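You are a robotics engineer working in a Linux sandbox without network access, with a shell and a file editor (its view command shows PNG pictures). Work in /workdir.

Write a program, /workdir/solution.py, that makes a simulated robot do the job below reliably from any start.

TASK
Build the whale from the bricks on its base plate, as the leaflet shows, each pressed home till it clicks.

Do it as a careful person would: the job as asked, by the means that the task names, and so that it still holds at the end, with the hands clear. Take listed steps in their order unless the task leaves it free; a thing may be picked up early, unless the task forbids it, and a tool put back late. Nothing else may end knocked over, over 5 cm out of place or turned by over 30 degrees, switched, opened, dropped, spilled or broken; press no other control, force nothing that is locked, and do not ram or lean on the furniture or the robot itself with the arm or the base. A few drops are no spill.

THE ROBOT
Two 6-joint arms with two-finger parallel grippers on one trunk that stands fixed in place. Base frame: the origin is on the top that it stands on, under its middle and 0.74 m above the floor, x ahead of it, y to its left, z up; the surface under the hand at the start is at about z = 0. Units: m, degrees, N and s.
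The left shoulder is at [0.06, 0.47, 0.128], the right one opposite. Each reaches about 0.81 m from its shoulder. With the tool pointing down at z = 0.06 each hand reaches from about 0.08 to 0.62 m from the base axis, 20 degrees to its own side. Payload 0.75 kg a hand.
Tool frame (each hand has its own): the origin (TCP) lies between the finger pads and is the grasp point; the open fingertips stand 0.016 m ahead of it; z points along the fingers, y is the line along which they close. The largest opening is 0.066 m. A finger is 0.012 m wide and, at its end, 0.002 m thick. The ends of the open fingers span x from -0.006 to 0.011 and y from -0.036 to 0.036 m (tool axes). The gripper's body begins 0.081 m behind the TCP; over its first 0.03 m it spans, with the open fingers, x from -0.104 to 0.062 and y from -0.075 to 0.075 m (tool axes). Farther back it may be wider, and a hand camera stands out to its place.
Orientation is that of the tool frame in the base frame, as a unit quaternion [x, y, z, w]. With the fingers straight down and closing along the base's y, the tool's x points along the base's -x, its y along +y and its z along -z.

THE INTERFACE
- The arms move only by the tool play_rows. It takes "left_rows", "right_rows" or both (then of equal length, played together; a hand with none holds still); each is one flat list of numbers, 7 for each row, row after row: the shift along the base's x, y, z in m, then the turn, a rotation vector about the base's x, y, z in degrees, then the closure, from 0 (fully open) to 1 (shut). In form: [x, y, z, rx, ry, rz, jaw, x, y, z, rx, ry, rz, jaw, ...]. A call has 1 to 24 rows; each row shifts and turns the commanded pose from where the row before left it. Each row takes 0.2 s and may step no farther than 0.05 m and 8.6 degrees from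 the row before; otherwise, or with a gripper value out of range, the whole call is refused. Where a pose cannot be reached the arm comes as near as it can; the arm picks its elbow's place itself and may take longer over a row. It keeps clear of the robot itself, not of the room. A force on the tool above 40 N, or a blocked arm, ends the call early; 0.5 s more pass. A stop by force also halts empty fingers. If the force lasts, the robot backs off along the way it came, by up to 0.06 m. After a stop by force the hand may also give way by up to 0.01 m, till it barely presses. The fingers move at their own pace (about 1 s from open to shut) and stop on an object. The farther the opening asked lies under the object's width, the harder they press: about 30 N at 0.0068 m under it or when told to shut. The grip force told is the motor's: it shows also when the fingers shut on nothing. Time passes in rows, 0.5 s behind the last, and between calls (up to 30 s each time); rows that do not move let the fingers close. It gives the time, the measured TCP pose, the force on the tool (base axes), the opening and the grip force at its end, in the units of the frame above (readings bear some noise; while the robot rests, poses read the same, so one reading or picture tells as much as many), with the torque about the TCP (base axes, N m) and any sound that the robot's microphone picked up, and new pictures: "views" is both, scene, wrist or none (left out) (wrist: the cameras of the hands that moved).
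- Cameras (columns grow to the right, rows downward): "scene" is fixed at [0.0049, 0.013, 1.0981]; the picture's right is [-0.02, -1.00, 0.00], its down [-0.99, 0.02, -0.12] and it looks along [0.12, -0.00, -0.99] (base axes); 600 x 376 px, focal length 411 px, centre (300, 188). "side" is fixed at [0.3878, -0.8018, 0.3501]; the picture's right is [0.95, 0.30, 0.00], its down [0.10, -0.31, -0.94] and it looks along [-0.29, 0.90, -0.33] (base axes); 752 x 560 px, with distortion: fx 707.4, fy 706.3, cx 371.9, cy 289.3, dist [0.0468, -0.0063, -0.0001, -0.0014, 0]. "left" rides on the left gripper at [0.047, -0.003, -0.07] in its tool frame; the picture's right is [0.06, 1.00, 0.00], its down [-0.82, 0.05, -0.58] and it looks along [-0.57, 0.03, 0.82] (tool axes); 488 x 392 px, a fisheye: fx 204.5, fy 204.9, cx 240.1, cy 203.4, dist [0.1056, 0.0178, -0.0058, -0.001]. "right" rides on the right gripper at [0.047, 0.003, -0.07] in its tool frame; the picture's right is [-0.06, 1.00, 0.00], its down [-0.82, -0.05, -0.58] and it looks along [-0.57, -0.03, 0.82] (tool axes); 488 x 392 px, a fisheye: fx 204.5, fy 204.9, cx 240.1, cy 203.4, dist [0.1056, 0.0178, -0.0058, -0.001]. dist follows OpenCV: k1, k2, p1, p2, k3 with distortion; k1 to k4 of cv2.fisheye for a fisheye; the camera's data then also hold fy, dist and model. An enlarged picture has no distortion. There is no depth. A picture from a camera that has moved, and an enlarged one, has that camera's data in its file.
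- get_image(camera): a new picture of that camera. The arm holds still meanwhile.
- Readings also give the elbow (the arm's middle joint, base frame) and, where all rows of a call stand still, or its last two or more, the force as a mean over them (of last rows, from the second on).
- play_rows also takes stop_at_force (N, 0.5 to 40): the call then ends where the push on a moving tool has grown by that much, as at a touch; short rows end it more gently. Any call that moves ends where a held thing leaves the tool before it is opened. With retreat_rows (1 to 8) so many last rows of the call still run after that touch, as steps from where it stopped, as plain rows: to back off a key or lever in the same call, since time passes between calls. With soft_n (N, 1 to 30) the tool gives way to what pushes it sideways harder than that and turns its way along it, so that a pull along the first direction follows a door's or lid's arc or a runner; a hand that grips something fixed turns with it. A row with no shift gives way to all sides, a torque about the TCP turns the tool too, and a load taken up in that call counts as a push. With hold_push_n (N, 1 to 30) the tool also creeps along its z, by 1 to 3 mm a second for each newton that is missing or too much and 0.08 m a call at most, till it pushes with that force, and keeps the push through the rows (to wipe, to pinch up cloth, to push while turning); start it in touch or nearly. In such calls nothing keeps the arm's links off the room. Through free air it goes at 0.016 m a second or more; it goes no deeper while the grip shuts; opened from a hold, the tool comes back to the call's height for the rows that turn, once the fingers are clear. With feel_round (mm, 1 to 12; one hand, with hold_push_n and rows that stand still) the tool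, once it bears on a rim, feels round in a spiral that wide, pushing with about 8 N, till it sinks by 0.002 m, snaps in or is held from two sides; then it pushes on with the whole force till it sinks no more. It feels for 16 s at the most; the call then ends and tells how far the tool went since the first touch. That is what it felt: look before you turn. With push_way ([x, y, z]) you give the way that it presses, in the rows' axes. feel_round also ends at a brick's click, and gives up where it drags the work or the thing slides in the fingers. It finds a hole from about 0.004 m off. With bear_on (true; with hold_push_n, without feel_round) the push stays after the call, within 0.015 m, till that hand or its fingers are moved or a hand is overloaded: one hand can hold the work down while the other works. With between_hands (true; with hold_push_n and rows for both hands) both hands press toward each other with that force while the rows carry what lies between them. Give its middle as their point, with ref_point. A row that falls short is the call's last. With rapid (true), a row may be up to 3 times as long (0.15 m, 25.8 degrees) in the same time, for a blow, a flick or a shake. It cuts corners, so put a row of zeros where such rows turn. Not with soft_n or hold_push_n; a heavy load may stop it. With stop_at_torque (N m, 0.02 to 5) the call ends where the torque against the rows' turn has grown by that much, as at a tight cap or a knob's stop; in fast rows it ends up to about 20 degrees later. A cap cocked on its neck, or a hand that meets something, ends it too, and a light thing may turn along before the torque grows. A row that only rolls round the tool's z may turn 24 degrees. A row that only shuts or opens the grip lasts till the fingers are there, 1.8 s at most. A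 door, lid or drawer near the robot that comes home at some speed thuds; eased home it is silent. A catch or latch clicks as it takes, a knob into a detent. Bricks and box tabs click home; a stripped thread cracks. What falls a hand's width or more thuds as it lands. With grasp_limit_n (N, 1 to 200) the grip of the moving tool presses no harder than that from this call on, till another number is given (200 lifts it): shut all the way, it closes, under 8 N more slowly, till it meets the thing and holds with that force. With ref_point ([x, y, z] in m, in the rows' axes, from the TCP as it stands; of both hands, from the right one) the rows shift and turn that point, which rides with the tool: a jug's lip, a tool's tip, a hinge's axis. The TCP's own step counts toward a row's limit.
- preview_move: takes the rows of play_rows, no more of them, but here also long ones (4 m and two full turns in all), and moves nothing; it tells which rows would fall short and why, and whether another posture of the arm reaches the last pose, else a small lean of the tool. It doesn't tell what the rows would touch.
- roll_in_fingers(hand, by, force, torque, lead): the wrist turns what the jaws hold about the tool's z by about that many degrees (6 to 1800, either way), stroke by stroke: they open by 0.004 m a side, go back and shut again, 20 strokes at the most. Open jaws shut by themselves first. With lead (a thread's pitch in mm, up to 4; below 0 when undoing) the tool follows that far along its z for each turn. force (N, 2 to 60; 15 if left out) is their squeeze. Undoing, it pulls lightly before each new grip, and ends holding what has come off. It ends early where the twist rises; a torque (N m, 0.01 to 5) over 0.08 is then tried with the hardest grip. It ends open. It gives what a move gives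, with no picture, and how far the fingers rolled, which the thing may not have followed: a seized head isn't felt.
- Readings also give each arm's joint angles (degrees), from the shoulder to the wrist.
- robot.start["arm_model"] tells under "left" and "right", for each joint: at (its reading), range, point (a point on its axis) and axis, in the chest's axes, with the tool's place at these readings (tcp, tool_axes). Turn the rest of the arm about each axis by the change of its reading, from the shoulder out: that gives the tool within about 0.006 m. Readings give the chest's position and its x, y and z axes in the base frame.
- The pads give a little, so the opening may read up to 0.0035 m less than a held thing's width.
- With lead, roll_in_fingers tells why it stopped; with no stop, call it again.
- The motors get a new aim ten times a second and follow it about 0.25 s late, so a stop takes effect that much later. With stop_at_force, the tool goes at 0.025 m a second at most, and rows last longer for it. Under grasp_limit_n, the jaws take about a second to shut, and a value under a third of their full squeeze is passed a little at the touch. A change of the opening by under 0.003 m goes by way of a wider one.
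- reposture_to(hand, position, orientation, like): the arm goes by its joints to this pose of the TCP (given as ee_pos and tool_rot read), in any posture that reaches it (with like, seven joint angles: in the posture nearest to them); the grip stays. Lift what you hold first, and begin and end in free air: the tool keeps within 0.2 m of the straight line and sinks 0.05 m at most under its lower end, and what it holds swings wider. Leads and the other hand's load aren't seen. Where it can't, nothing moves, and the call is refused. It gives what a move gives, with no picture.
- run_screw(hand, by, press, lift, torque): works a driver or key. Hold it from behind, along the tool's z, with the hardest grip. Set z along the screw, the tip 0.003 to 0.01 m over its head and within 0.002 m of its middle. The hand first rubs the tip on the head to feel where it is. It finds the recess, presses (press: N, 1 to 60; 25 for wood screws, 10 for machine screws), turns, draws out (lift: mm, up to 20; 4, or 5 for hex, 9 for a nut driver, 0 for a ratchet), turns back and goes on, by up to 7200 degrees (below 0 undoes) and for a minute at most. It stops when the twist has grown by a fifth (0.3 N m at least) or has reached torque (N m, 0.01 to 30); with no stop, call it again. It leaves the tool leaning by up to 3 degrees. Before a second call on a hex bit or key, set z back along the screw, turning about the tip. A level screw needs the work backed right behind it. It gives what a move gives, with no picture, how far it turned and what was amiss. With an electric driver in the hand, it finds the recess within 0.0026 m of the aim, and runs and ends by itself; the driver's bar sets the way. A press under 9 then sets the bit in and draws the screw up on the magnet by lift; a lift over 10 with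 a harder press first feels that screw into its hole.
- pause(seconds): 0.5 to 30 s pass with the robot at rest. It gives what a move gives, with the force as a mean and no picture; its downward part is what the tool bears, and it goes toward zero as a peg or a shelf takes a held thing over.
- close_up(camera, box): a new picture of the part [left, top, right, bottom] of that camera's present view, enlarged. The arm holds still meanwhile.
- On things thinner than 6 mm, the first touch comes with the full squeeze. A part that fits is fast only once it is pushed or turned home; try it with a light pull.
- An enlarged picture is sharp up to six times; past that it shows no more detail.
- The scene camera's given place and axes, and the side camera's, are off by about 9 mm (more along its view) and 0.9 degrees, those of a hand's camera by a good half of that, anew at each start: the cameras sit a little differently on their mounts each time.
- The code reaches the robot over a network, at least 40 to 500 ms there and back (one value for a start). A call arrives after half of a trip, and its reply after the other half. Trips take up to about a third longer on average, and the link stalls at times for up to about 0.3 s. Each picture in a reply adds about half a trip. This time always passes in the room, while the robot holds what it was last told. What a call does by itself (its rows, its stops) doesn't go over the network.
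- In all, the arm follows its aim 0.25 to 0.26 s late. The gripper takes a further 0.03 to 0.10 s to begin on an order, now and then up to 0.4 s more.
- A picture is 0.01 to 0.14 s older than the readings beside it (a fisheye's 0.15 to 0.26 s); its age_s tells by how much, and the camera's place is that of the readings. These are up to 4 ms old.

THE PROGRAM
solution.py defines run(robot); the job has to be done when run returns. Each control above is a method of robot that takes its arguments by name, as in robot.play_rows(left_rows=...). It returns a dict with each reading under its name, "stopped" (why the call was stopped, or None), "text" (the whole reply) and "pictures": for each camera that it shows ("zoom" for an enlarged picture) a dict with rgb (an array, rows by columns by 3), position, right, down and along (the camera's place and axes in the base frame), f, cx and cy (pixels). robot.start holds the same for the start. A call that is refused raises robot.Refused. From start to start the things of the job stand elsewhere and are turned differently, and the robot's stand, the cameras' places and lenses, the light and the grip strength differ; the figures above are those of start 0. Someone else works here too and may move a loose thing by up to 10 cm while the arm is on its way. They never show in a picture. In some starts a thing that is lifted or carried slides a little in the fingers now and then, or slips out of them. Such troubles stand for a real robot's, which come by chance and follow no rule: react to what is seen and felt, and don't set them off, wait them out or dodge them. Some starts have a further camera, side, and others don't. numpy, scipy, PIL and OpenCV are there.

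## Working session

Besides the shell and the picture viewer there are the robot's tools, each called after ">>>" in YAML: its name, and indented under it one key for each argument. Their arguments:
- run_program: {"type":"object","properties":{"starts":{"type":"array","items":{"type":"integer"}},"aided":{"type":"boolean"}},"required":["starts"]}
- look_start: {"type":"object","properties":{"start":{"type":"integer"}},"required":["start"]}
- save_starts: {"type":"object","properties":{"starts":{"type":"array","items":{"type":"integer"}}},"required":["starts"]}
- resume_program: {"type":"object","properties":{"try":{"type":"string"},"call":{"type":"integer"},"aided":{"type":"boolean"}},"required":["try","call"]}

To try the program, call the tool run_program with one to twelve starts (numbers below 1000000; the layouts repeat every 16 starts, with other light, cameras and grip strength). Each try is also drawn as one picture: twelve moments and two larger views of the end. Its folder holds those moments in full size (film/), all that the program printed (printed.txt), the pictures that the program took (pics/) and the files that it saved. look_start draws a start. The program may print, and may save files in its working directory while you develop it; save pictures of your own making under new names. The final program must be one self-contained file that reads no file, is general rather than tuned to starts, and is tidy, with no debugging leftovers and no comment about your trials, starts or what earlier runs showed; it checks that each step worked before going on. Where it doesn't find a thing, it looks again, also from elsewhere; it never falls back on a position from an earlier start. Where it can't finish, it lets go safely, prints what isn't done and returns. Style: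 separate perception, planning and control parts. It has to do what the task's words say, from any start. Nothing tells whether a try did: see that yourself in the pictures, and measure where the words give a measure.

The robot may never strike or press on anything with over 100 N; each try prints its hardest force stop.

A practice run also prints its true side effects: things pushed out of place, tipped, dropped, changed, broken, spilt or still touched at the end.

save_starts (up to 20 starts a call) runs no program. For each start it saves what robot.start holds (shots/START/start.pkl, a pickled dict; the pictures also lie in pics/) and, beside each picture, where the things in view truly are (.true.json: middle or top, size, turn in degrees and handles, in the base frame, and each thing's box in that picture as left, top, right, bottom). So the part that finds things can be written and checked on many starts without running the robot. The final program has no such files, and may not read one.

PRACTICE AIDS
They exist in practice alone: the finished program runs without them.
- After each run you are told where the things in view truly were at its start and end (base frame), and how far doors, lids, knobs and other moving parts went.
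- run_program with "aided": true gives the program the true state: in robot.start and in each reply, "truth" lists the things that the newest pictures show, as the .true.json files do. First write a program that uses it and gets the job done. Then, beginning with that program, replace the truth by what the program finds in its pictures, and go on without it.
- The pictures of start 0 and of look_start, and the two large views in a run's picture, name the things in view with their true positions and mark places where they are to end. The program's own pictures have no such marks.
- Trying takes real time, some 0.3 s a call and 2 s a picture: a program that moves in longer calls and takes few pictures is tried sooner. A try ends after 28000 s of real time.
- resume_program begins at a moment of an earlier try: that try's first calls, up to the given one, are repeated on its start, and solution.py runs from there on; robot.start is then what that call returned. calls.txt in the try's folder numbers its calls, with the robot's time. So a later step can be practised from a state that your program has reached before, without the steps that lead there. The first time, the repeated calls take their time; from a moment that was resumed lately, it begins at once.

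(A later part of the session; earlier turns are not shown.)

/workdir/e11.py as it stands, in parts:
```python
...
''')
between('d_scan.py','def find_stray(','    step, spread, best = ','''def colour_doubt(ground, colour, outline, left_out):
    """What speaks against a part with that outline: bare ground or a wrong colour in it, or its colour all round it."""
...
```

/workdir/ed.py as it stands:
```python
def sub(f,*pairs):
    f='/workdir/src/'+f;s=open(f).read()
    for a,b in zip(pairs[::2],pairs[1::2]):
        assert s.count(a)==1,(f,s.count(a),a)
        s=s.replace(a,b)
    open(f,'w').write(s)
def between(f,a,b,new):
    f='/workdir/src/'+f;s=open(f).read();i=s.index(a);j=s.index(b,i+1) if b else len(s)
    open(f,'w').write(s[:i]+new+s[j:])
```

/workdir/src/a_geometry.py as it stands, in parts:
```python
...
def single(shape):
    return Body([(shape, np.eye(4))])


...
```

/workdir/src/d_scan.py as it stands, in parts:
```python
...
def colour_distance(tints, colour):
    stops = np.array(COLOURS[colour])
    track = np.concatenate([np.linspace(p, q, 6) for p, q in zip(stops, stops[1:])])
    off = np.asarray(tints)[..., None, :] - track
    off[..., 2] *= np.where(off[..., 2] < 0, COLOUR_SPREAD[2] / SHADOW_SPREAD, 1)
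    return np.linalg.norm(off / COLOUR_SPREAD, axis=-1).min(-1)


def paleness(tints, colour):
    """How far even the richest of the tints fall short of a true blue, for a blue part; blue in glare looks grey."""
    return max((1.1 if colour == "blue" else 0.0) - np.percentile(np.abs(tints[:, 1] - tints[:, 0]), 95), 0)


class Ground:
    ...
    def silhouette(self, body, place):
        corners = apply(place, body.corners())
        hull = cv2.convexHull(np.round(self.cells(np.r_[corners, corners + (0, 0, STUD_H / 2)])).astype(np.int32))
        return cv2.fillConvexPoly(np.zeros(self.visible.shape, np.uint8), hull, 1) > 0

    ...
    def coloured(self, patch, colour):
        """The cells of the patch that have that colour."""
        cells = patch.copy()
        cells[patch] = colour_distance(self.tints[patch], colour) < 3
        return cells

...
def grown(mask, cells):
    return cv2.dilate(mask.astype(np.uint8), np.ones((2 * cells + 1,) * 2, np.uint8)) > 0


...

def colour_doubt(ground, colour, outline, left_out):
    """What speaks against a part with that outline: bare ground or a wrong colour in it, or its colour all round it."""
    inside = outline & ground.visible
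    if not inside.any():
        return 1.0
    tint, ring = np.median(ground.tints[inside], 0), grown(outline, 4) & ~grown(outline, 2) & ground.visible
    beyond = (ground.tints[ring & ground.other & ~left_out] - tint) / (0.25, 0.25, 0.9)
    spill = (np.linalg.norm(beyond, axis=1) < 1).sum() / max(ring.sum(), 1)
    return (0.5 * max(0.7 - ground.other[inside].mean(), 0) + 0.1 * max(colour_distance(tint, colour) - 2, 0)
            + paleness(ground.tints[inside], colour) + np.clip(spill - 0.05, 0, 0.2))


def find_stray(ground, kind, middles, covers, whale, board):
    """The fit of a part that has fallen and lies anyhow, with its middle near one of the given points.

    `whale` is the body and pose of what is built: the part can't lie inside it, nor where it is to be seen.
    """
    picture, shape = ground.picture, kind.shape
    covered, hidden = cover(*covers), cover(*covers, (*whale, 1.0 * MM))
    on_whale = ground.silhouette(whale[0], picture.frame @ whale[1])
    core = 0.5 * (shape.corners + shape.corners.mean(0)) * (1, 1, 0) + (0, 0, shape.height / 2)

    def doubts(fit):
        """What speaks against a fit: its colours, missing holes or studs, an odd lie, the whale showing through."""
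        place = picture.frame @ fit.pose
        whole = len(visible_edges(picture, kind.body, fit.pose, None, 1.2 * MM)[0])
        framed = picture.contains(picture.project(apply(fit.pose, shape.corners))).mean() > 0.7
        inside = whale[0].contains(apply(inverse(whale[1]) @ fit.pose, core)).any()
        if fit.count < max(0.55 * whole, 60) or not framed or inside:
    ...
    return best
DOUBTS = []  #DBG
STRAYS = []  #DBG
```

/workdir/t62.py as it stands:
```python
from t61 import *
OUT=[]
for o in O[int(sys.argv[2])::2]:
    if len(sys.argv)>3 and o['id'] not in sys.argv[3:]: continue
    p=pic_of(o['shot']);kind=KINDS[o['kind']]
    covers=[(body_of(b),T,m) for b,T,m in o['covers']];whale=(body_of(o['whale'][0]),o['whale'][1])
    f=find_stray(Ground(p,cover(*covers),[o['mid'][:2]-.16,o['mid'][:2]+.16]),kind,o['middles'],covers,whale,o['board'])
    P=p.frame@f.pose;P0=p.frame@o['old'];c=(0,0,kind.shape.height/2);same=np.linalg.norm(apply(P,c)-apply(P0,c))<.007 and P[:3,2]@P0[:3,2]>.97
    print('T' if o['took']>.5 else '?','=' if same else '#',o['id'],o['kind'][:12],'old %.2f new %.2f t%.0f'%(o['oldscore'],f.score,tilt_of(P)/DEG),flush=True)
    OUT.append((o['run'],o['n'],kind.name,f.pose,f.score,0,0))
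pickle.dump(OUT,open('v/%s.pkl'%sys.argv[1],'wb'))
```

```bash
cd /workdir && cp -r src src_e11 && cat > e12.py <<'EOF'
from ed import *
between('d_scan.py', 'def colour_doubt', 'def find_stray', '''def colour_doubt(ground, colour, outline, left_out):
    """What speaks against a part with that outline: bare ground or a wrong colour in it, or its colour all round it."""
    inside = outline & ground.visible
    if not inside.any():
        return 1.0
    tints, ring = ground.tints[inside], grown(outline, 4) & ~grown(outline, 2) & ground.visible
    spill = ground.coloured(ring & ground.other & ~left_out, colour).sum() / max(ring.sum(), 1)
    return (0.5 * max(0.7 - ground.other[inside].mean(), 0) + paleness(tints, colour)
            + 0.1 * max(colour_distance(np.median(tints, 0), colour) - 2, 0) + np.clip(spill - 0.1, 0, 0.2))


''')
sub('d_scan.py', '''    on_whale = ground.silhouette(whale[0], picture.frame @ whale[1])
''', '''    on_whale = np.zeros_like(ground.visible)
    for built, seat in whale[0].members[1:]:
        on_whale |= ground.silhouette(single(built), picture.frame @ whale[1] @ seat)
''')
sub('d_scan.py', 'DOUBTS = []  #DBG\n', '')
EOF
cat ed.py; python3 e12.py; grep -n "def find_stray" -B3 -A3 src/d_scan.py; export OMP_NUM_THREADS=1; cp v/a.pkl v/a_e11.pkl; cp v/b.pkl v/b_e11.pkl; (python3 t62.py a 0 > v/a.txt &  python3 t62.py b 1 > v/b.txt; wait); cat v/a.txt v/b.txt | grep -v '^T =' | sort -k3
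```

```text
def sub(f,*pairs):
    f='/workdir/src/'+f;s=open(f).read()
    for a,b in zip(pairs[::2],pairs[1::2]):
        assert s.count(a)==1,(f,s.count(a),a)
        s=s.replace(a,b)
    open(f,'w').write(s)
def between(f,a,b,new):
    f='/workdir/src/'+f;s=open(f).read();i=s.index(a);j=s.index(b,i+1) if b else len(s)
    open(f,'w').write(s[:i]+new+s[j:])
412-            + 0.1 * max(colour_distance(np.median(tints, 0), colour) - 2, 0) + np.clip(spill - 0.1, 0, 0.2))
413-
414-
415:def find_stray(ground, kind, middles, covers, whale, board):
416-    """The fit of a part that has fallen and lies anyhow, with its middle near one of the given points.
417-
418-    `whale` is the body and pose of what is built: the part can't lie inside it, nor where it is to be seen.
? = 10:32 blue sloped  old 0.61 new 0.50 t68
? # 10:35 blue sloped  old 0.65 new 0.50 t6
? # 10:67 red 2x2 plat old 0.41 new 0.34 t29
? # 10:90 light blue r old 0.44 new 0.41 t63
? # 10:93 light blue r old 0.28 new 0.37 t58
? = 10:94 light blue r old 0.22 new 0.48 t64
? # 10:95 light blue r old 0.00 new 0.11 t1
? # 10:96 light blue r old 0.26 new 0.35 t5
? # 10:97 light blue r old 0.21 new 0.64 t134
? = 13:100 blue sloped  old 0.00 new 0.00 t145
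? # 13:101 blue sloped  old 0.65 new 0.57 t6
? # 13:104 blue sloped  old 0.56 new 0.35 t90
? # 13:107 blue sloped  old 0.50 new 0.30 t88
? # 13:110 blue sloped  old 0.56 new 0.47 t115
? # 13:70 light blue r old 0.30 new 0.69 t180
? # 13:71 light blue r old 0.46 new 0.69 t179
? # 13:74 light blue r old 0.44 new 0.69 t179
? # 13:77 light blue r old 0.34 new 0.69 t180
? # 13:78 light blue r old 0.41 new 0.74 t179
? # 13:79 light blue r old 0.00 new 0.37 t60
? # 13:80 light blue r old 0.00 new 0.10 t2
? # 13:81 light blue r old 0.00 new 0.21 t119
? # 13:82 light blue r old 0.00 new 0.18 t141
? # 13:83 light blue r old 0.00 new 0.45 t138
? = 13:84 light blue r old 0.00 new 0.00 t144
? = 13:85 light blue r old 0.00 new 0.00 t145
? = 13:99 blue sloped  old 0.00 new 0.00 t145
? # 14:101 blue sloped  old 0.41 new 0.33 t6
? # 14:82 blue 2x4 bri old 0.07 new 0.07 t136
? # 14:83 blue 2x4 bri old 0.18 new 0.07 t113
? # 14:84 blue 2x4 bri old 0.23 new 0.15 t48
? # 16:102 blue sloped  old 0.52 new 0.56 t140
? # 16:105 blue sloped  old 0.48 new 0.53 t139
? # 16:140 grey 2x4 pla old 0.43 new 0.62 t177
? # 16:143 grey 2x4 pla old 0.44 new 0.63 t177
? # 1:70 red 2x2 plat old 0.52 new 0.29 t130
? # 1:73 red 2x2 plat old 0.53 new 0.29 t130
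? # 1:76 red 2x2 plat old 0.46 new 0.29 t166
? # 1:79 red 2x2 plat old 0.43 new 0.34 t113
? # 1:82 red 2x2 plat old 0.32 new 0.31 t129
? # 1:83 red 2x2 plat old 0.54 new 0.38 t167
? # 1:86 red 2x2 plat old 0.44 new 0.35 t132
? # 1:89 red 2x2 plat old 0.47 new 0.30 t166
? # 22:88 blue 2x2 bri old 0.00 new 0.14 t49
? = 3:11 white 2x4 br old 0.71 new 0.71 t55
? # 3:13 white 2x4 br old 0.55 new 0.50 t3
? = 3:15 white 2x4 br old 0.54 new 0.54 t56
? = 3:17 white 2x4 br old 0.59 new 0.59 t55
? = 3:19 white 2x4 br old 0.61 new 0.61 t56
? # 3:21 white 2x4 br old 0.53 new 0.50 t57
? = 3:24 white 2x4 br old 0.65 new 0.65 t55
? # 4:51 blue 2x4 pla old 0.38 new 0.39 t30
? = 4:52 blue 2x4 pla old 0.43 new 0.40 t41
? = 4:54 blue 2x4 pla old 0.59 new 0.50 t43
? # 4:56 blue 2x4 pla old 0.57 new 0.41 t43
? = 4:58 blue 2x4 pla old 0.55 new 0.45 t43
? = 4:60 blue 2x4 pla old 0.62 new 0.52 t42
? # 4:62 blue 2x4 pla old 0.45 new 0.25 t43
? = 4:65 blue 2x4 pla old 0.49 new 0.42 t43
? # 5:88 light blue r old 0.51 new 0.36 t94
? = 5:91 light blue r old 0.00 new 0.00 t145
? # 5:92 light blue r old 0.00 new 0.39 t0
? # 5:93 light blue r old 0.40 new 0.30 t91
? # 5:94 light blue r old 0.36 new 0.50 t89
? = 5:95 light blue r old 0.00 new 0.00 t146
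? # 5:96 light blue r old 0.00 new 0.22 t6
? # 91:13 blue 2x2 bri old 0.00 new 0.67 t1
? # 91:39 light blue r old 0.00 new 0.29 t148
? # 91:57 red 2x2 plat old 0.43 new 0.38 t166
T # 91:59 red 2x2 plat old 0.49 new 0.67 t179
? # 91:63 red 2x2 plat old 0.42 new 0.53 t178
T # 91:64 red 2x2 plat old 0.43 new 0.54 t179
? # 92:52 blue sloped  old 0.44 new 0.50 t139
? # 92:55 blue sloped  old 0.42 new 0.56 t140
? # 92:58 blue sloped  old 0.53 new 0.59 t93
? # 92:61 blue sloped  old 0.55 new 0.56 t139
? # 92:64 blue sloped  old 0.45 new 0.60 t140
? = 92:71 light blue r old 0.00 new 0.00 t145
? # 92:72 light blue r old 0.35 new 0.32 t0
? = 92:73 light blue r old 0.00 new 0.00 t145
? = 92:74 light blue r old 0.00 new 0.00 t145
? # 92:75 light blue r old 0.31 new 0.25 t127
? # 92:76 light blue r old 0.19 new 0.09 t0
? # 92:77 light blue r old 0.35 new 0.22 t2
? # 92:78 light blue r old 0.38 new 0.14 t53
? = 92:79 light blue r old 0.00 new 0.00 t145
```

```bash
cd /workdir && cat src/f_plan.py
```

```text
# =============================================================================
# Planning: what is in the way
# =============================================================================

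LOOSE_TOP = Board.FLOOR + BRICK_H + STUD_H
HEADROOM = 14 * MM
MOST_LEAN, STEEPEST_LEAN = 27 * DEG, 63 * DEG
CAMERA_FROM_TIPS = np.array([47, 0, -86]) * MM
HAND_BODY = np.array([(x, side * y, -back) for side in (1, -1) for x, y, back in (
    (62, 20, 74), (35, 20, 74), (62, 30, 97), (25, 75, 97), (0, 75, 97), (-25, 75, 97), (-40, 45, 97), (-70, 27, 97),
    (-104, 25, 97), (-104, 0, 97), (-104, 25, 130), (30, 30, 160), (-30, 30, 160), (30, 30, 215), (-30, 30, 215))]) * MM


def hand_down(x, y, z, yaw):
    """Fingertip pose with the fingers straight down; at yaw 0 they close along y, the camera on the -x side."""
    return flat_pose(x, y, z, yaw) @ pose(rotation=np.diag([-1.0, 1.0, -1.0]))


def hand_yaw(tips):
    return np.arctan2(-tips[0, 1], tips[1, 1])


def lean_of(tips):
    """How the hand is turned from upright, as a rotation vector in its own axes."""
    return rotvec(hand_down(0, 0, 0, hand_yaw(tips))[:3, :3].T @ tips[:3, :3])


def finger_points(opening):
    half = [(x, opening / 2 + TIP_THICK + TAPER_OUT * h, -h)
            for h in np.array([0, 3, 6, 10, 15, 22, 32, 45, 60]) * MM
            for x in (-TIP_HALF - TAPER_FAR * h, 0, TIP_HALF + TAPER_NEAR * h)]
    half += [(x, min(opening / 2, PITCH + 3 * MM), 0) for x in (-TIP_HALF, TIP_HALF)]
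    return np.r_[half, np.multiply(half, (1, -1, 1))]


def hand_points(opening):
    """Points on the outside of the hand, in the fingertips' frame."""
    return np.r_[finger_points(opening), HAND_BODY]


def clears_board(tips):
    """Whether the body of a leaning hand stays above the board and its rim."""
    return apply(tips, HAND_BODY)[:, 2].min() > Board.RIM_TOP + MM


class Obstacles:
    """Upright boxes with rounded corners that stand on the table: (pose, half sizes, corner radius, top)."""

    def __init__(self, boxes):
        places, halves, radii, tops = zip(*boxes)
        self.back = np.array([inverse(upright(place))[:2] for place in places])
        self.half, self.radius, self.top = np.array(halves), np.array(radii), np.array(tops)

    def gaps(self, points):
        """Sideways distance of each point from each box."""
        beyond = np.abs(np.einsum("nij,...j->...ni", self.back[..., :2], points[..., :2]) + self.back[..., 3])
        beyond -= self.half
        return np.linalg.norm(np.maximum(beyond, 0), axis=-1) + np.minimum(beyond.max(-1), 0) - self.radius

    def rooms(self, points):
        """The clearance of a set of points from each box; height above a box counts for more than distance from it."""
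        return np.maximum(self.gaps(points), 3 * (points[..., 2:] - self.top)).min(-2)

    def room(self, points):
        return self.rooms(points).min(-1)

    def lift_over(self, points, margin):
        """How far a set of points has to rise to pass over all boxes that are nearer than the margin."""
        return np.where(self.gaps(points) < margin, self.top - points[..., 2:], -1.0).max((-1, -2))


def part_box(shape, place):
    radius = shape.half[0] if shape.form == "round" else 0.0
    return place, shape.half - radius, radius, place[2, 3] + shape.height + STUD_H


def assembly_boxes(table):
    return [part_box(shape, table.base @ seat) for shape, seat in table.assembly.members]


def low_obstacles(table, reaches, apart_from=None):
    """The whale, the loose parts, the board's rim and the feet of the arms."""
    boxes = [] if isinstance(apart_from, Body) else assembly_boxes(table)
    for part in table.loose:
        if part is not apart_from:
            shape = part.kind.shape if part.known else BLUE_2X2.shape
            boxes.append(part_box(shape, table.standing(part.pose)))
    for axis, sign in itertools.product((0, 1), (-1, 1)):
        middle, half = np.zeros(3), Board.HALF.copy()
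        middle[axis], half[axis] = sign * (half[axis] - Board.RIM_WIDTH / 2), Board.RIM_WIDTH / 2
        boxes.append((table.board @ pose(middle), half, 0.0, Board.RIM_TOP))
    return Obstacles(boxes + [(pose(reach.shoulder), (0, 0), 0.1, 0.015) for reach in reaches])


def tall_obstacles(table, reaches):
    """The leaflet, which leans back behind the board, the robot's mast and the columns of its arms."""
    boxes = [(pose((x, 0, 0)), (0, 0), radius, top) for x, radius, top in (
        (0, 0.048, 0.065), (0, 0.032, 0.11), (-0.008, 0.023, 0.135), (-0.02, 0.023, 0.17), (-0.06, 0.045, 1.0))]
    boxes += [(pose(reach.shoulder), (0, 0), radius, top) for reach in reaches
              for radius, top in ((0.062, 0.075), (0.048, 0.18))]
    for top in np.arange(0.02, 0.29, 0.02):
        front = Board.HALF[1] + 14 * MM + 0.5 * (top - 0.01)
        boxes.append((table.board @ pose((0, front + 0.1, 0)), (0.26, 0.1), 0.0, top))
    return Obstacles(boxes)


class Reach:
    """Where an arm can hold its hand upright. `caution` is a further distance to keep from the robot itself."""

    MOST_TWIST = 163 * DEG
    NEAREST = 0.125
    TWISTS, NEAREST_LOW = np.array([0, 45, 130, 180]) * DEG, np.array([138, 177, 177, 158]) * MM

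    def __init__(self, chain):
        self.shoulder = chain.shoulder
        wrist = chain.points[4]
        self.length = np.linalg.norm(chain.points[2] - self.shoulder) + np.linalg.norm(wrist - chain.points[2])
        self.hand = np.linalg.norm(chain.tool[:3, 3] - wrist) + TIP_AHEAD
        self.caution = 0.0

    def bearing(self, point):
        return np.arctan2(point[..., 1] - self.shoulder[1], point[..., 0] - self.shoulder[0])

    def spare(self, point):
        """How much farther the arm could stretch with the fingertips at that point; below 0 where it can't."""
        radius = np.linalg.norm((point - self.shoulder)[..., :2], axis=-1)
        farthest = np.sqrt(np.maximum(self.length ** 2 - (point[..., 2] + self.hand - self.shoulder[2]) ** 2, 0))
        outwards = self.bearing(point) * np.sign(self.shoulder[1])
        barred = (radius < self.NEAREST) | (outwards < -135 * DEG) | (outwards > 50 * DEG)
        return np.where(barred, -1.0, farthest - radius)

    def under_wrist(self, tips):
        """Where the fingertips would be if the hand were set upright about its wrist."""
        return tips[..., :3, 3] - self.hand * (tips[..., :3, 2] + (0, 0, 1))

    def twist(self, tips):
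        return wrap(hand_yaw(tips) - self.bearing(tips[:3, 3]))

    def wrist_turn(self, tips):
        """How far the last joint has to turn for a hand that may lean; infinite where the wrist can't bend so."""
        wrist = apply(tips, (0, 0, -self.hand))
        span = np.linalg.norm(wrist - self.shoulder)
        slope = np.arccos(min(span / self.length, 1)) - np.arcsin((wrist - self.shoulder)[2] / span)
        _, across, along = tips[:3, :3].T @ rot((0, 0, self.bearing(wrist))) @ rot((0, slope, 0))
        if along[2] > -0.3 or along[0] < -0.55:
            return np.inf
        return max(np.arccos(np.clip(across @ unit((0, -along[2], along[1])), -1, 1)), abs(self.twist(tips)))

    def leeway(self, tips):
        """How much nearer to the arm's own column a low hand could come; how near depends on the wrist's twist."""
        body, wrist = np.linalg.norm((apply(tips, [(0, 0, -0.09), (0, 0, -self.hand)]) - self.shoulder)[:, :2], axis=1)
        nearest = np.interp(abs(self.twist(tips)), self.TWISTS, self.NEAREST_LOW)
        return min(body - nearest, wrist - self.NEAREST_LOW[0]) - self.caution

    def towards(self, point, spare):
        """The point, or the nearest one to it that the arm reaches with so much to spare."""
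        short = spare - self.spare(point)
        return point - unit((point - self.shoulder) * (1, 1, 0)) * short if 0 < short < 1 else point


# =============================================================================
# Planning: grasps, places to put a part down, and routes
# =============================================================================

class Grasp:
    """A way to take a part: the fingertips' pose in its frame. Only a plain grasp serves to seat the part."""

    OPENINGS = np.array([46, 42, 38]) * MM

    def __init__(self, tips, oddities, width=2 * PITCH):
        self.tips, self.oddities, self.plain, self.width = tips, oddities, oddities == 0, width
        self.openings = np.minimum(self.OPENINGS + width - 2 * PITCH, OPEN_WIDTH)
        self.opening = self.openings[0]

    def fit_in(self, place, obstacles):
        """Choose the opening that leaves most room on both sides of the fingers, and return that room."""
        rooms = [min(obstacles.room(apply(place @ self.tips, hand_points(opening))), (opening - self.width) / 2)
                 for opening in self.openings]
        self.opening = self.openings[np.argmax(rooms)]
        return max(rooms)


def grasps_of(shape, plain_only=False):
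    """Plain grasps go across the middle. The odd ones lean, or sit off the middle, high up, askew or lengthwise."""
    low = 2.8 * MM
    level = shape.height - 11 * MM if shape.height > PLATE_H else low
    ways = [(0, level, 0, 0)]
    if shape.height > PLATE_H:
        ways.append((-7 * MM * (shape.form == "slope"), shape.height - 4 * MM, 0, 1))
    if shape.columns > 2:
        ways += [(sign * (shape.half[0] - 12 * MM), level, 0, 1) for sign in (-1, 1)]
    elif shape.form == "slope":
        ways.append((0, low, 90, 2))
    else:
        ways += [(x, z, 90, odd) for x, z, _, odd in ways]
    if shape.form == "round":
        ways += [(x, z, turn + skew, odd + 1) for x, z, turn, odd in ways for skew in (22.5, 45, 67.5)]
    grasps = []
    for (x, z, turn, odd), back, lean in itertools.product(ways, (0, 180), (0, -20, 20)):
        if not (plain_only and (odd or lean)):
            tips = hand_down(x, 0, z + 0.7 * MM * (lean != 0), (turn + back) * DEG)
            grasps.append(Grasp(tips @ pose(rotation=rot((0, lean * DEG, 0))), odd + 2 * (lean != 0)))
    return grasps


def touches_of(shape, place):
    """Where shut fingertips can drag the part at `place`: amid its studs or, oddly, on a corner stud or leaning."""
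    spots = [((shape.studs[:, 0].mean() + PITCH / 2 * (shape.columns % 2), 0, shape.height), 0)]
    ends = np.abs(shape.studs[:, 0])
    spots += [((*stud, shape.height + STUD_H), 3) for stud in shape.studs[ends > ends.max() - MM]]
    touches = []
    for (spot, odd), turn, lean in itertools.product(spots, range(0, 360, 30), (0, -MOST_LEAN, MOST_LEAN)):
        tips = hand_down(*apply(place, spot), yaw_of(place) + turn * DEG) @ pose(rotation=rot((0, lean, 0)))
        touches.append(Grasp(inverse(place) @ tips, odd + (lean != 0)))
    return touches


def holds_on(shape, place):
    """Where the fingers can squeeze a part that lies anyhow: the spot and the direction in its frame, and its width."""
    middle, (along, across, _) = np.array([0, 0, shape.height / 2]), np.eye(3)
    if shape.form == "round":
        level = unit(np.cross((0, 0, 1), place[2, :3] + 0.01 * along))
        return [(middle, way, 2 * PITCH) for way in (level, np.cross((0, 0, 1), level))]
    shift = max(shape.half[0] - 12 * MM, 7 * MM) * (shape.form != "slope")
    holds = [(middle + along * off, across, 2 * PITCH) for off in {0, -shift, shift}]
    if shape.columns * PITCH < OPEN_WIDTH:
        spot = np.array([0, 0, SLOPE_LIP / 2]) if shape.form == "slope" else middle
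        shift = min(shift, 7 * MM)
        holds += [(spot + across * off, along, shape.columns * PITCH) for off in {0, -shift, shift}]
    return holds


def rescue_grasps(shape, place):
    """Grasps for a part that lies awry at `place`. The hand leans steeply only to turn a tumbled part back over."""
    grasps, leans = [], [0, -12, 12, -25, 25] + [-38, 38, -43, 43, -49, 49] * int(tilt_of(place) > 60 * DEG)
    for (spot, way, width), sign, lean, depth in itertools.product(holds_on(shape, place), (1, -1), leans, (-4, 0, 4)):
        across = sign * place[:3, :3] @ way
        roll = np.arcsin(across[2])
        if abs(roll) < 50 * DEG:
            turn = rot((-np.clip(roll, -MOST_LEAN, MOST_LEAN), 0, 0)) @ rot((0, lean * DEG, 0))
            tips = hand_down(*apply(place, spot), np.arctan2(-across[0], across[1]))
            held = inverse(tips @ pose(turn[:, 2] * depth * MM, turn)) @ place
            slant, tilt_left = np.pi - tilt_of(held), tilt_of(laying(shape, held) @ held)
            shallow = (depth < 0) * (1 if shape.height > PLATE_H else 4)
            oddities = 1 + 6 * (slant + abs(roll)) + 15 * tilt_left + 2.5 * (abs(lean) > 25) + spot[:2].any() + shallow
            grasps.append(Grasp(inverse(held), oddities, width))
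    return grasps


def laying(shape, held, steepest=STEEPEST_LEAN):
    """The fingertips' pose over a spot on the floor that lays a held part there, as upright as the hand may lean."""
    roll, needed = np.clip(np.arcsin(held[1, 2]), -MOST_LEAN, MOST_LEAN), np.arctan2(held[0, 2], -held[2, 2])
    for most in np.r_[np.arange(min(abs(needed) - 20 * DEG, steepest), MOST_LEAN, -2 * DEG), MOST_LEAN]:
        tips = hand_down(0, 0, 0, 0) @ pose(rotation=rot((-roll, 0, 0)) @ rot((0, np.clip(needed, -most, most), 0)))
        lowest = apply(tips, np.r_[apply(held, shape.corners), finger_points(2 * PITCH)])[:, 2].min()
        if clears_board(raised(tips, Board.FLOOR - lowest)):
            break
    return inverse(flat_pose(*(tips @ held)[:2, 3], lowest, np.arctan2(held[1, 0], held[1, 1]))) @ tips


def free_shifts(shape, place, obstacles, lengths, margin):
    """The shifts of these lengths by which a thing can slide on; if it is tilted, also off what it lies on."""
    feet, shares = apply(place, ring_round(shape)), np.linspace(0.2, 1, 5)[:, None, None]
    if tilt_of(place) > 1 * DEG:
        margin = np.minimum(obstacles.rooms(feet) - 3 * MM, margin)
    return [length * way for length in lengths for way in circle(12)[0]
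            if (obstacles.rooms(feet + shares * length * way) > margin).all()]


def want_of(amount, enough):
    """A cost that rises from 0 to 1 as an amount falls from enough to nothing."""
    return np.maximum(1 - amount / enough, 0) ** 2


def shortfall(clearances, enough, way):
    """How much clearance is missing at the worst spot of a route; near its ends no more is asked than they allow."""
    wanted = np.minimum(clearances[0] + way / 2, clearances[-1] + way[::-1] / 2)
    return np.maximum(np.minimum(wanted, enough) - clearances, 0).max()


class Planner:
    """Weighs the ways to do a step. A cost is infinite where a thing can't be done."""

    LEAST_ROOM = 2.0 * MM
    MOST_STRAIN = 1.6
    HOVER = 35 * MM

    def __init__(self, table, reaches):
        self.table, self.reaches = table, reaches
        self.low, self.tall = low_obstacles(table, reaches), tall_obstacles(table, reaches)

    def elbow_room(self, tips):
        """How far the hand stays from the tall things."""
        return self.tall.room(apply(tips, hand_points(Grasp.OPENINGS[0])))

    def strain(self, reach, tips):
        """The cost of working with the hand there: for a stretched, folded or twisted arm and tall things close by."""
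        spare, leeway = reach.spare(reach.under_wrist(raised(tips, 25 * MM))), reach.leeway(tips)
        twist = reach.wrist_turn(tips)
        if spare < 3 * MM or leeway < 0 or twist > reach.MOST_TWIST or not clears_board(tips):
            return np.inf
        room = self.elbow_room(tips)
        if room < 2 * MM:
            return np.inf
        return (3 * want_of(spare, 55 * MM) + 3 * want_of(leeway, 20 * MM) + 2.5 * want_of(room, 30 * MM)
                + 0.1 * twist + want_of(reach.MOST_TWIST - twist, 13 * DEG))

    def attainable(self, reach, tips):
        """Whether the hand can get there at all, without the margins that a plan keeps."""
        return (reach.spare(reach.under_wrist(raised(tips, 10 * MM))) > 0
                and abs(reach.twist(tips)) < reach.MOST_TWIST + 6 * DEG
                and self.tall.room(apply(tips, hand_points(2 * PITCH))) > 0)

    def seating(self, reach, step, grip):
        """The cost of seating a part that is held at `grip` (fingertips in its frame), and the seat's best turn."""
        options = []
        for turn in np.arange(0, 2 * np.pi - 1e-3, step.kind.shape.symmetry):
            seat = step.seat @ flat_pose(0, 0, 0, turn)
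            if abs((inverse(step.seat) @ seat @ grip)[1, 1]) > 0.9:
                options.append((self.strain(reach, self.table.base @ seat @ grip), seat))
        return min(options, key=lambda option: option[0], default=(np.inf, step.seat))

    def best_seater(self, step):
        """The least cost of seating the step's part, with the arm and the grip that have it."""
        grips = [grasp.tips for grasp in grasps_of(step.kind.shape, plain_only=True)]
        return min(((self.seating(reach, step, grip)[0], reach, grip) for reach in self.reaches for grip in grips),
                   key=lambda option: option[0])

    def taking(self, reach, grasp, place, obstacles, wanted_room=LEAST_ROOM):
        """The cost of taking the part at `place` with that grasp; sets the grasp's opening."""
        cost = self.strain(reach, place @ grasp.tips)
        if cost == np.inf or (reach.caution and self.elbow_room(place @ grasp.tips) < reach.caution):
            return np.inf
        room = grasp.fit_in(place, obstacles)
        return cost + 2 * want_of(room, 6 * MM) if room >= wanted_room else np.inf

    def fetching(self, step, part, reaches, relay_cost, wanted_room):
        """The best way to take the part: (arm's reach, grasp, whether it goes straight to its seat), or None."""
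        obstacles = low_obstacles(self.table, self.reaches, part)
        place = self.table.standing(part.pose)
        by_relay = relay_cost + self.best_seater(step)[0]
        best, best_cost = None, np.inf
        for reach in reaches:
            for grasp in grasps_of(step.kind.shape):
                direct = self.seating(reach, step, grasp.tips)[0] if grasp.plain else np.inf
                cost = min(direct, by_relay + 0.3 * grasp.oddities)
                cost += self.taking(reach, grasp, place, obstacles, wanted_room)
                if cost < best_cost:
                    best, best_cost = (reach, grasp, direct <= by_relay), cost
        return best

    def rescuing(self, shape, place):
        """The best way to take a part that lies awry: (arm's reach, grasp), or None."""
        floor = floor_at(self.table.board, place[:3, 3])
        options = [(self.taking(reach, grasp, place, self.low, 0.5 * MM) + 0.5 * grasp.oddities, reach, grasp)
                   for grasp in rescue_grasps(shape, place) for reach in self.reaches
                   if apply(place @ grasp.tips, hand_points(grasp.opening))[:, 2].min() > floor + MM]
        cost, *way = min(options, key=lambda option: option[0], default=(np.inf,))
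        return way if cost < np.inf else None

    def viewpoint(self, point, vantages):
        """The arm's reach and hand pose for a look at that point, if possible not from one of the earlier vantages."""
        options = []
        for reach, yaw in itertools.product(self.reaches, np.arange(-180, 180, 45) * DEG):
            for back in (0.0, 0.04, 0.08):
                at = np.r_[point[:2] - back * np.array([np.cos(yaw), np.sin(yaw)]), LOOSE_TOP + self.HOVER]
                tips = hand_down(*reach.towards(at, 15 * MM), yaw)
                eye = apply(tips, CAMERA_FROM_TIPS)
                screened = MAST.hides(eye, point + circle(8)[0] * PITCH + (0, 0, PLATE_H)).mean()
                cost = self.strain(reach, tips) + 30 * np.linalg.norm((tips[:3, 3] - point)[:2]) + 10 * screened
                stale = sum(want_of(np.linalg.norm(eye - vantage), 0.1) for vantage in vantages)
                options.append((cost + 3 * stale, reach, tips))
        cost, reach, tips = min(options, key=lambda option: option[0])
        return (reach, tips) if cost < np.inf else (None, None)

    def room_for(self, shape, place, grip):
        """The clearance round a part that is put down there, and round the fingers that let go of it."""
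        opening = 2 * shape.half[np.argmax(np.abs(grip[:2, 1]))] + 12 * MM
        return self.low.room(np.r_[apply(place, ring_round(shape)), apply(place @ grip, hand_points(opening))])

    def free_spot(self, step, grip, giver, taker, origin):
        """Where the giver can put down a part that it holds at `grip` so that the taker can take it to its seat."""
        shape = step.kind.shape
        spots = np.array([(x, y, 0.0) for x in np.arange(0.04, 0.5, 0.012) for y in np.arange(-0.4, 0.41, 0.012)])
        spare = np.minimum(*(reach.spare(spots + (0, 0, 0.04)) for reach in (giver, taker)))
        room = np.minimum(self.low.room(spots[:, None]), self.tall.room(spots[:, None] + (0, 0, 0.1)) - 0.05)
        folded = np.linalg.norm((spots - taker.shoulder)[:, :2], axis=1) - taker.NEAREST_LOW.max()
        rough = (3 * want_of(spare, 55 * MM) + 3 * want_of(folded, 30 * MM) + 6 * want_of(room, shape.half[0] + 22 * MM)
                 + np.linalg.norm((spots - origin)[:, :2], axis=1))
        rough[(spare < 3 * MM) | (room < PITCH + 4 * MM)] = np.inf
        if not clears_board(grip):
            rough[[floor_at(self.table.board, spot) < Board.FLOOR for spot in spots]] = np.inf
        grasps = [grasp for grasp in grasps_of(shape, True) if self.seating(taker, step, grasp.tips)[0] < np.inf]
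        best, best_cost = None, np.inf
        for index in np.argsort(rough)[:60:2]:
            for yaw in np.arange(0, 360, 30) * DEG:
                place = self.table.standing(flat_pose(*spots[index], yaw))
                room = self.room_for(shape, place, grip)
                cost = 0.3 * rough[index] + self.strain(giver, place @ grip) + 6 * want_of(room, 18 * MM)
                if room > 4 * MM and cost < best_cost:
                    cost += min((self.taking(taker, grasp, place, self.low) for grasp in grasps), default=0.0)
                    if cost < best_cost:
                        best, best_cost = place, cost
        return best

    def better_place_for_base(self, steps, allowed):
        """A shift of the base plate, as short as will do, that brings these steps' seats into reach; or None."""
        def cost_at(shift):
            table = copy.copy(self.table)
            table.base = pose(shift) @ table.base
            planner = Planner(table, self.reaches)
            strain = max(min(planner.best_seater(step)[0], 10) for step in steps)
            return strain + 1.5 * (np.linalg.norm(shift) / allowed) ** 3

        cost = cost_at(np.zeros(3))
        if cost < self.MOST_STRAIN:
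            return None
        others = low_obstacles(self.table, self.reaches, self.table.assembly)
        lengths = np.arange(15 * MM, allowed + MM, 15 * MM)
        best = min(free_shifts(BASE_PLATE.shape, self.table.base, others, lengths, 3 * MM), key=cost_at, default=None)
        return best if best is not None and cost_at(best) < cost - 0.3 else None

    def dragging(self, place, touches, shift):
        """How to drag the thing at `place` by the shift with shut fingertips: the cost, the arm and the best grip."""
        options = [(np.inf, None, None)]
        for touch in touches:
            tips = place @ touch.tips
            lead = tips[:3, 3] - place[:3, 3]
            if self.low.room(apply(raised(tips, STUD_H + 4 * MM), hand_points(0.0))) > 8 * MM:
                cost = 30 * abs(np.cross(unit(shift), lead)[2]) - 10 * lead @ unit(shift) + 0.5 * touch.oddities
                for reach in self.reaches:
                    strain = self.strain(reach, tips) + self.strain(reach, pose(shift) @ tips)
                    options.append((cost + strain, reach, touch.tips))
        return min(options, key=lambda option: option[0])

    def dragging_base(self, shift):
        """The arm's reach and the grip among the base plate's studs to drag it by the shift."""
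        touches = [Grasp(hand_down(column * PITCH, row * PITCH, PLATE_H, turn * np.pi / 2), 0)
                   for column, row, turn in itertools.product(range(-4, 5), range(-2, 3), range(4))]
        return self.dragging(self.table.base, touches, shift)[1:]

    def freeing(self, shape, place):
        """How to drag a part to where the fingers get round it: (arm's reach, grip, shift), or None."""
        grasps = grasps_of(shape, plain_only=True)
        touches = [touch for touch in touches_of(shape, place)
                   if min(self.strain(reach, place @ touch.tips) for reach in self.reaches) < np.inf]
        best, best_cost = None, np.inf
        for shift in free_shifts(shape, place, self.low, np.array([25, 50, 80]) * MM, 0.0):
            there = self.table.standing(pose(shift) @ place)
            cost = 10 * np.linalg.norm(shift) + min(self.taking(reach, grasp, there, self.low, 4 * MM)
                                                    for reach in self.reaches for grasp in grasps)
            if cost < best_cost:
                strain, reach, grip = self.dragging(place, touches, shift)
                if cost + strain < best_cost:
                    best, best_cost = (reach, grip, shift), cost + strain
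        return best

    def route(self, reach, start, goal, points):
        """Fingertip poses from start to goal, above all that is low, clear of all that is tall and of the arm's foot.

        `points` outline the hand and its load in the fingertips' frame.
        """
        ends = start[:3, 3], goal[:3, 3]
        twists = reach.twist(start), reach.twist(goal)
        whale = Obstacles(assembly_boxes(self.table))
        vias = [np.mean(ends, 0)] + [np.array([x, y, 0]) for x in np.arange(0.12, 0.4, 0.06)
                                     for y in reach.shoulder[1] * np.arange(0, 0.9, 0.125)]
        best, best_cost = None, np.inf
        for via in vias:
            marks = np.r_[0, np.cumsum([np.linalg.norm((via - end)[:2]) for end in ends])] + (0, 1e-6, 2e-6)
            if marks[-1] > best_cost:
                continue
            count = int(max(marks[-1] / 0.025, abs(twists[1] - twists[0]) / (6 * DEG))) + 2
            way = np.linspace(0, marks[-1], count)
            path = np.array([np.interp(way, marks, values) for values in zip(ends[0], via, ends[1])]).T
            yaws = reach.bearing(path) + np.linspace(*twists, count)
            leans = np.linspace(lean_of(start), lean_of(goal), count)
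            places = np.array([hand_down(x, y, 0, yaw) @ pose(rotation=rot(lean))
                               for (x, y, _), yaw, lean in zip(path, yaws, leans)])
            swept = np.array([apply(place, points) for place in places])
            needed = np.maximum(whale.lift_over(swept, 12 * MM), LOOSE_TOP - swept[..., 2].min(1)) + HEADROOM
            needed = (needed - np.maximum(np.abs(way[:, None] - way) - 0.02, 0)).max(1)
            places[:, 2, 3] = heights = np.maximum(needed, np.linspace(ends[0][2], ends[1][2], count))
            room = self.tall.room(swept + heights[:, None, None] * (0, 0, 1))
            radius = np.linalg.norm((path - reach.shoulder)[:, :2], axis=1)
            cost = (marks[-1] + np.abs(np.diff(heights)).sum() + 20 * shortfall(room, 30 * MM, way)
                    + 4 * shortfall(radius, 0.22, way)
                    + 30 * np.maximum(2 * MM - reach.spare(reach.under_wrist(places)), 0).max())
            if cost < best_cost:
                best, best_cost = list(places), cost
        return best + [goal]


# =============================================================================
# Planning: a part over its seat
# =============================================================================

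def studs_under(table, step):
    """The studs that the step's part is to grip, in its seat's frame."""
    studs = apply(inverse(step.seat), table.assembly.studs())
    return studs[(np.abs(studs) < np.r_[step.kind.shape.half, MM]).all(1)]


def finger_room(table, tips):
    """How far the fingertips, at that pose in the base plate's frame, stay above the studs next to them."""
    ends = apply(tips, [(x, y, 0) for x in (-TIP_HALF, TIP_HALF) for y in (-20 * MM, 20 * MM)])
    offsets = ends[:, None] - (table.assembly.studs() + (0, 0, STUD_H))
    return offsets[np.linalg.norm(offsets[..., :2], axis=2) < 10 * MM, 2].min(initial=np.inf)


def lie_of(shape, place):
    """How a part lies at `place` in its seat's frame: how far it is aside, and how high."""
    lies = place @ flat_pose(0, 0, 0, wrap(yaw_of(place), shape.symmetry) - yaw_of(place))
    feet = np.c_[shape.outline, np.zeros(len(shape.outline))] * 0.75
    log("lies", show(difference(lies, np.eye(4))), "aside %.2f" % (np.linalg.norm((apply(lies, feet) - feet)[:, :2], axis=1).max() / MM))  #DBG
    return np.linalg.norm((apply(lies, feet) - feet)[:, :2], axis=1).max(), lies[2, 3]


def side_step(table, step):
    """A shift in the base plate's frame that keeps the step's part off its neighbour while it comes down."""
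    for other in table.built:
        way = step.seat[0, 3] - other.seat[0, 3]
        beside = other.seat[2, 3] + other.kind.shape.height > step.seat[2, 3] + MM
        lengths = [np.abs(apply(s.seat, s.kind.shape.corners)[:, 0] - s.seat[0, 3]).max() for s in (step, other)]
        if beside and abs(way) < sum(lengths) + 3 * MM:
            return pose((np.sign(way) * 3 * MM, 0, 0))
    return np.eye(4)
```

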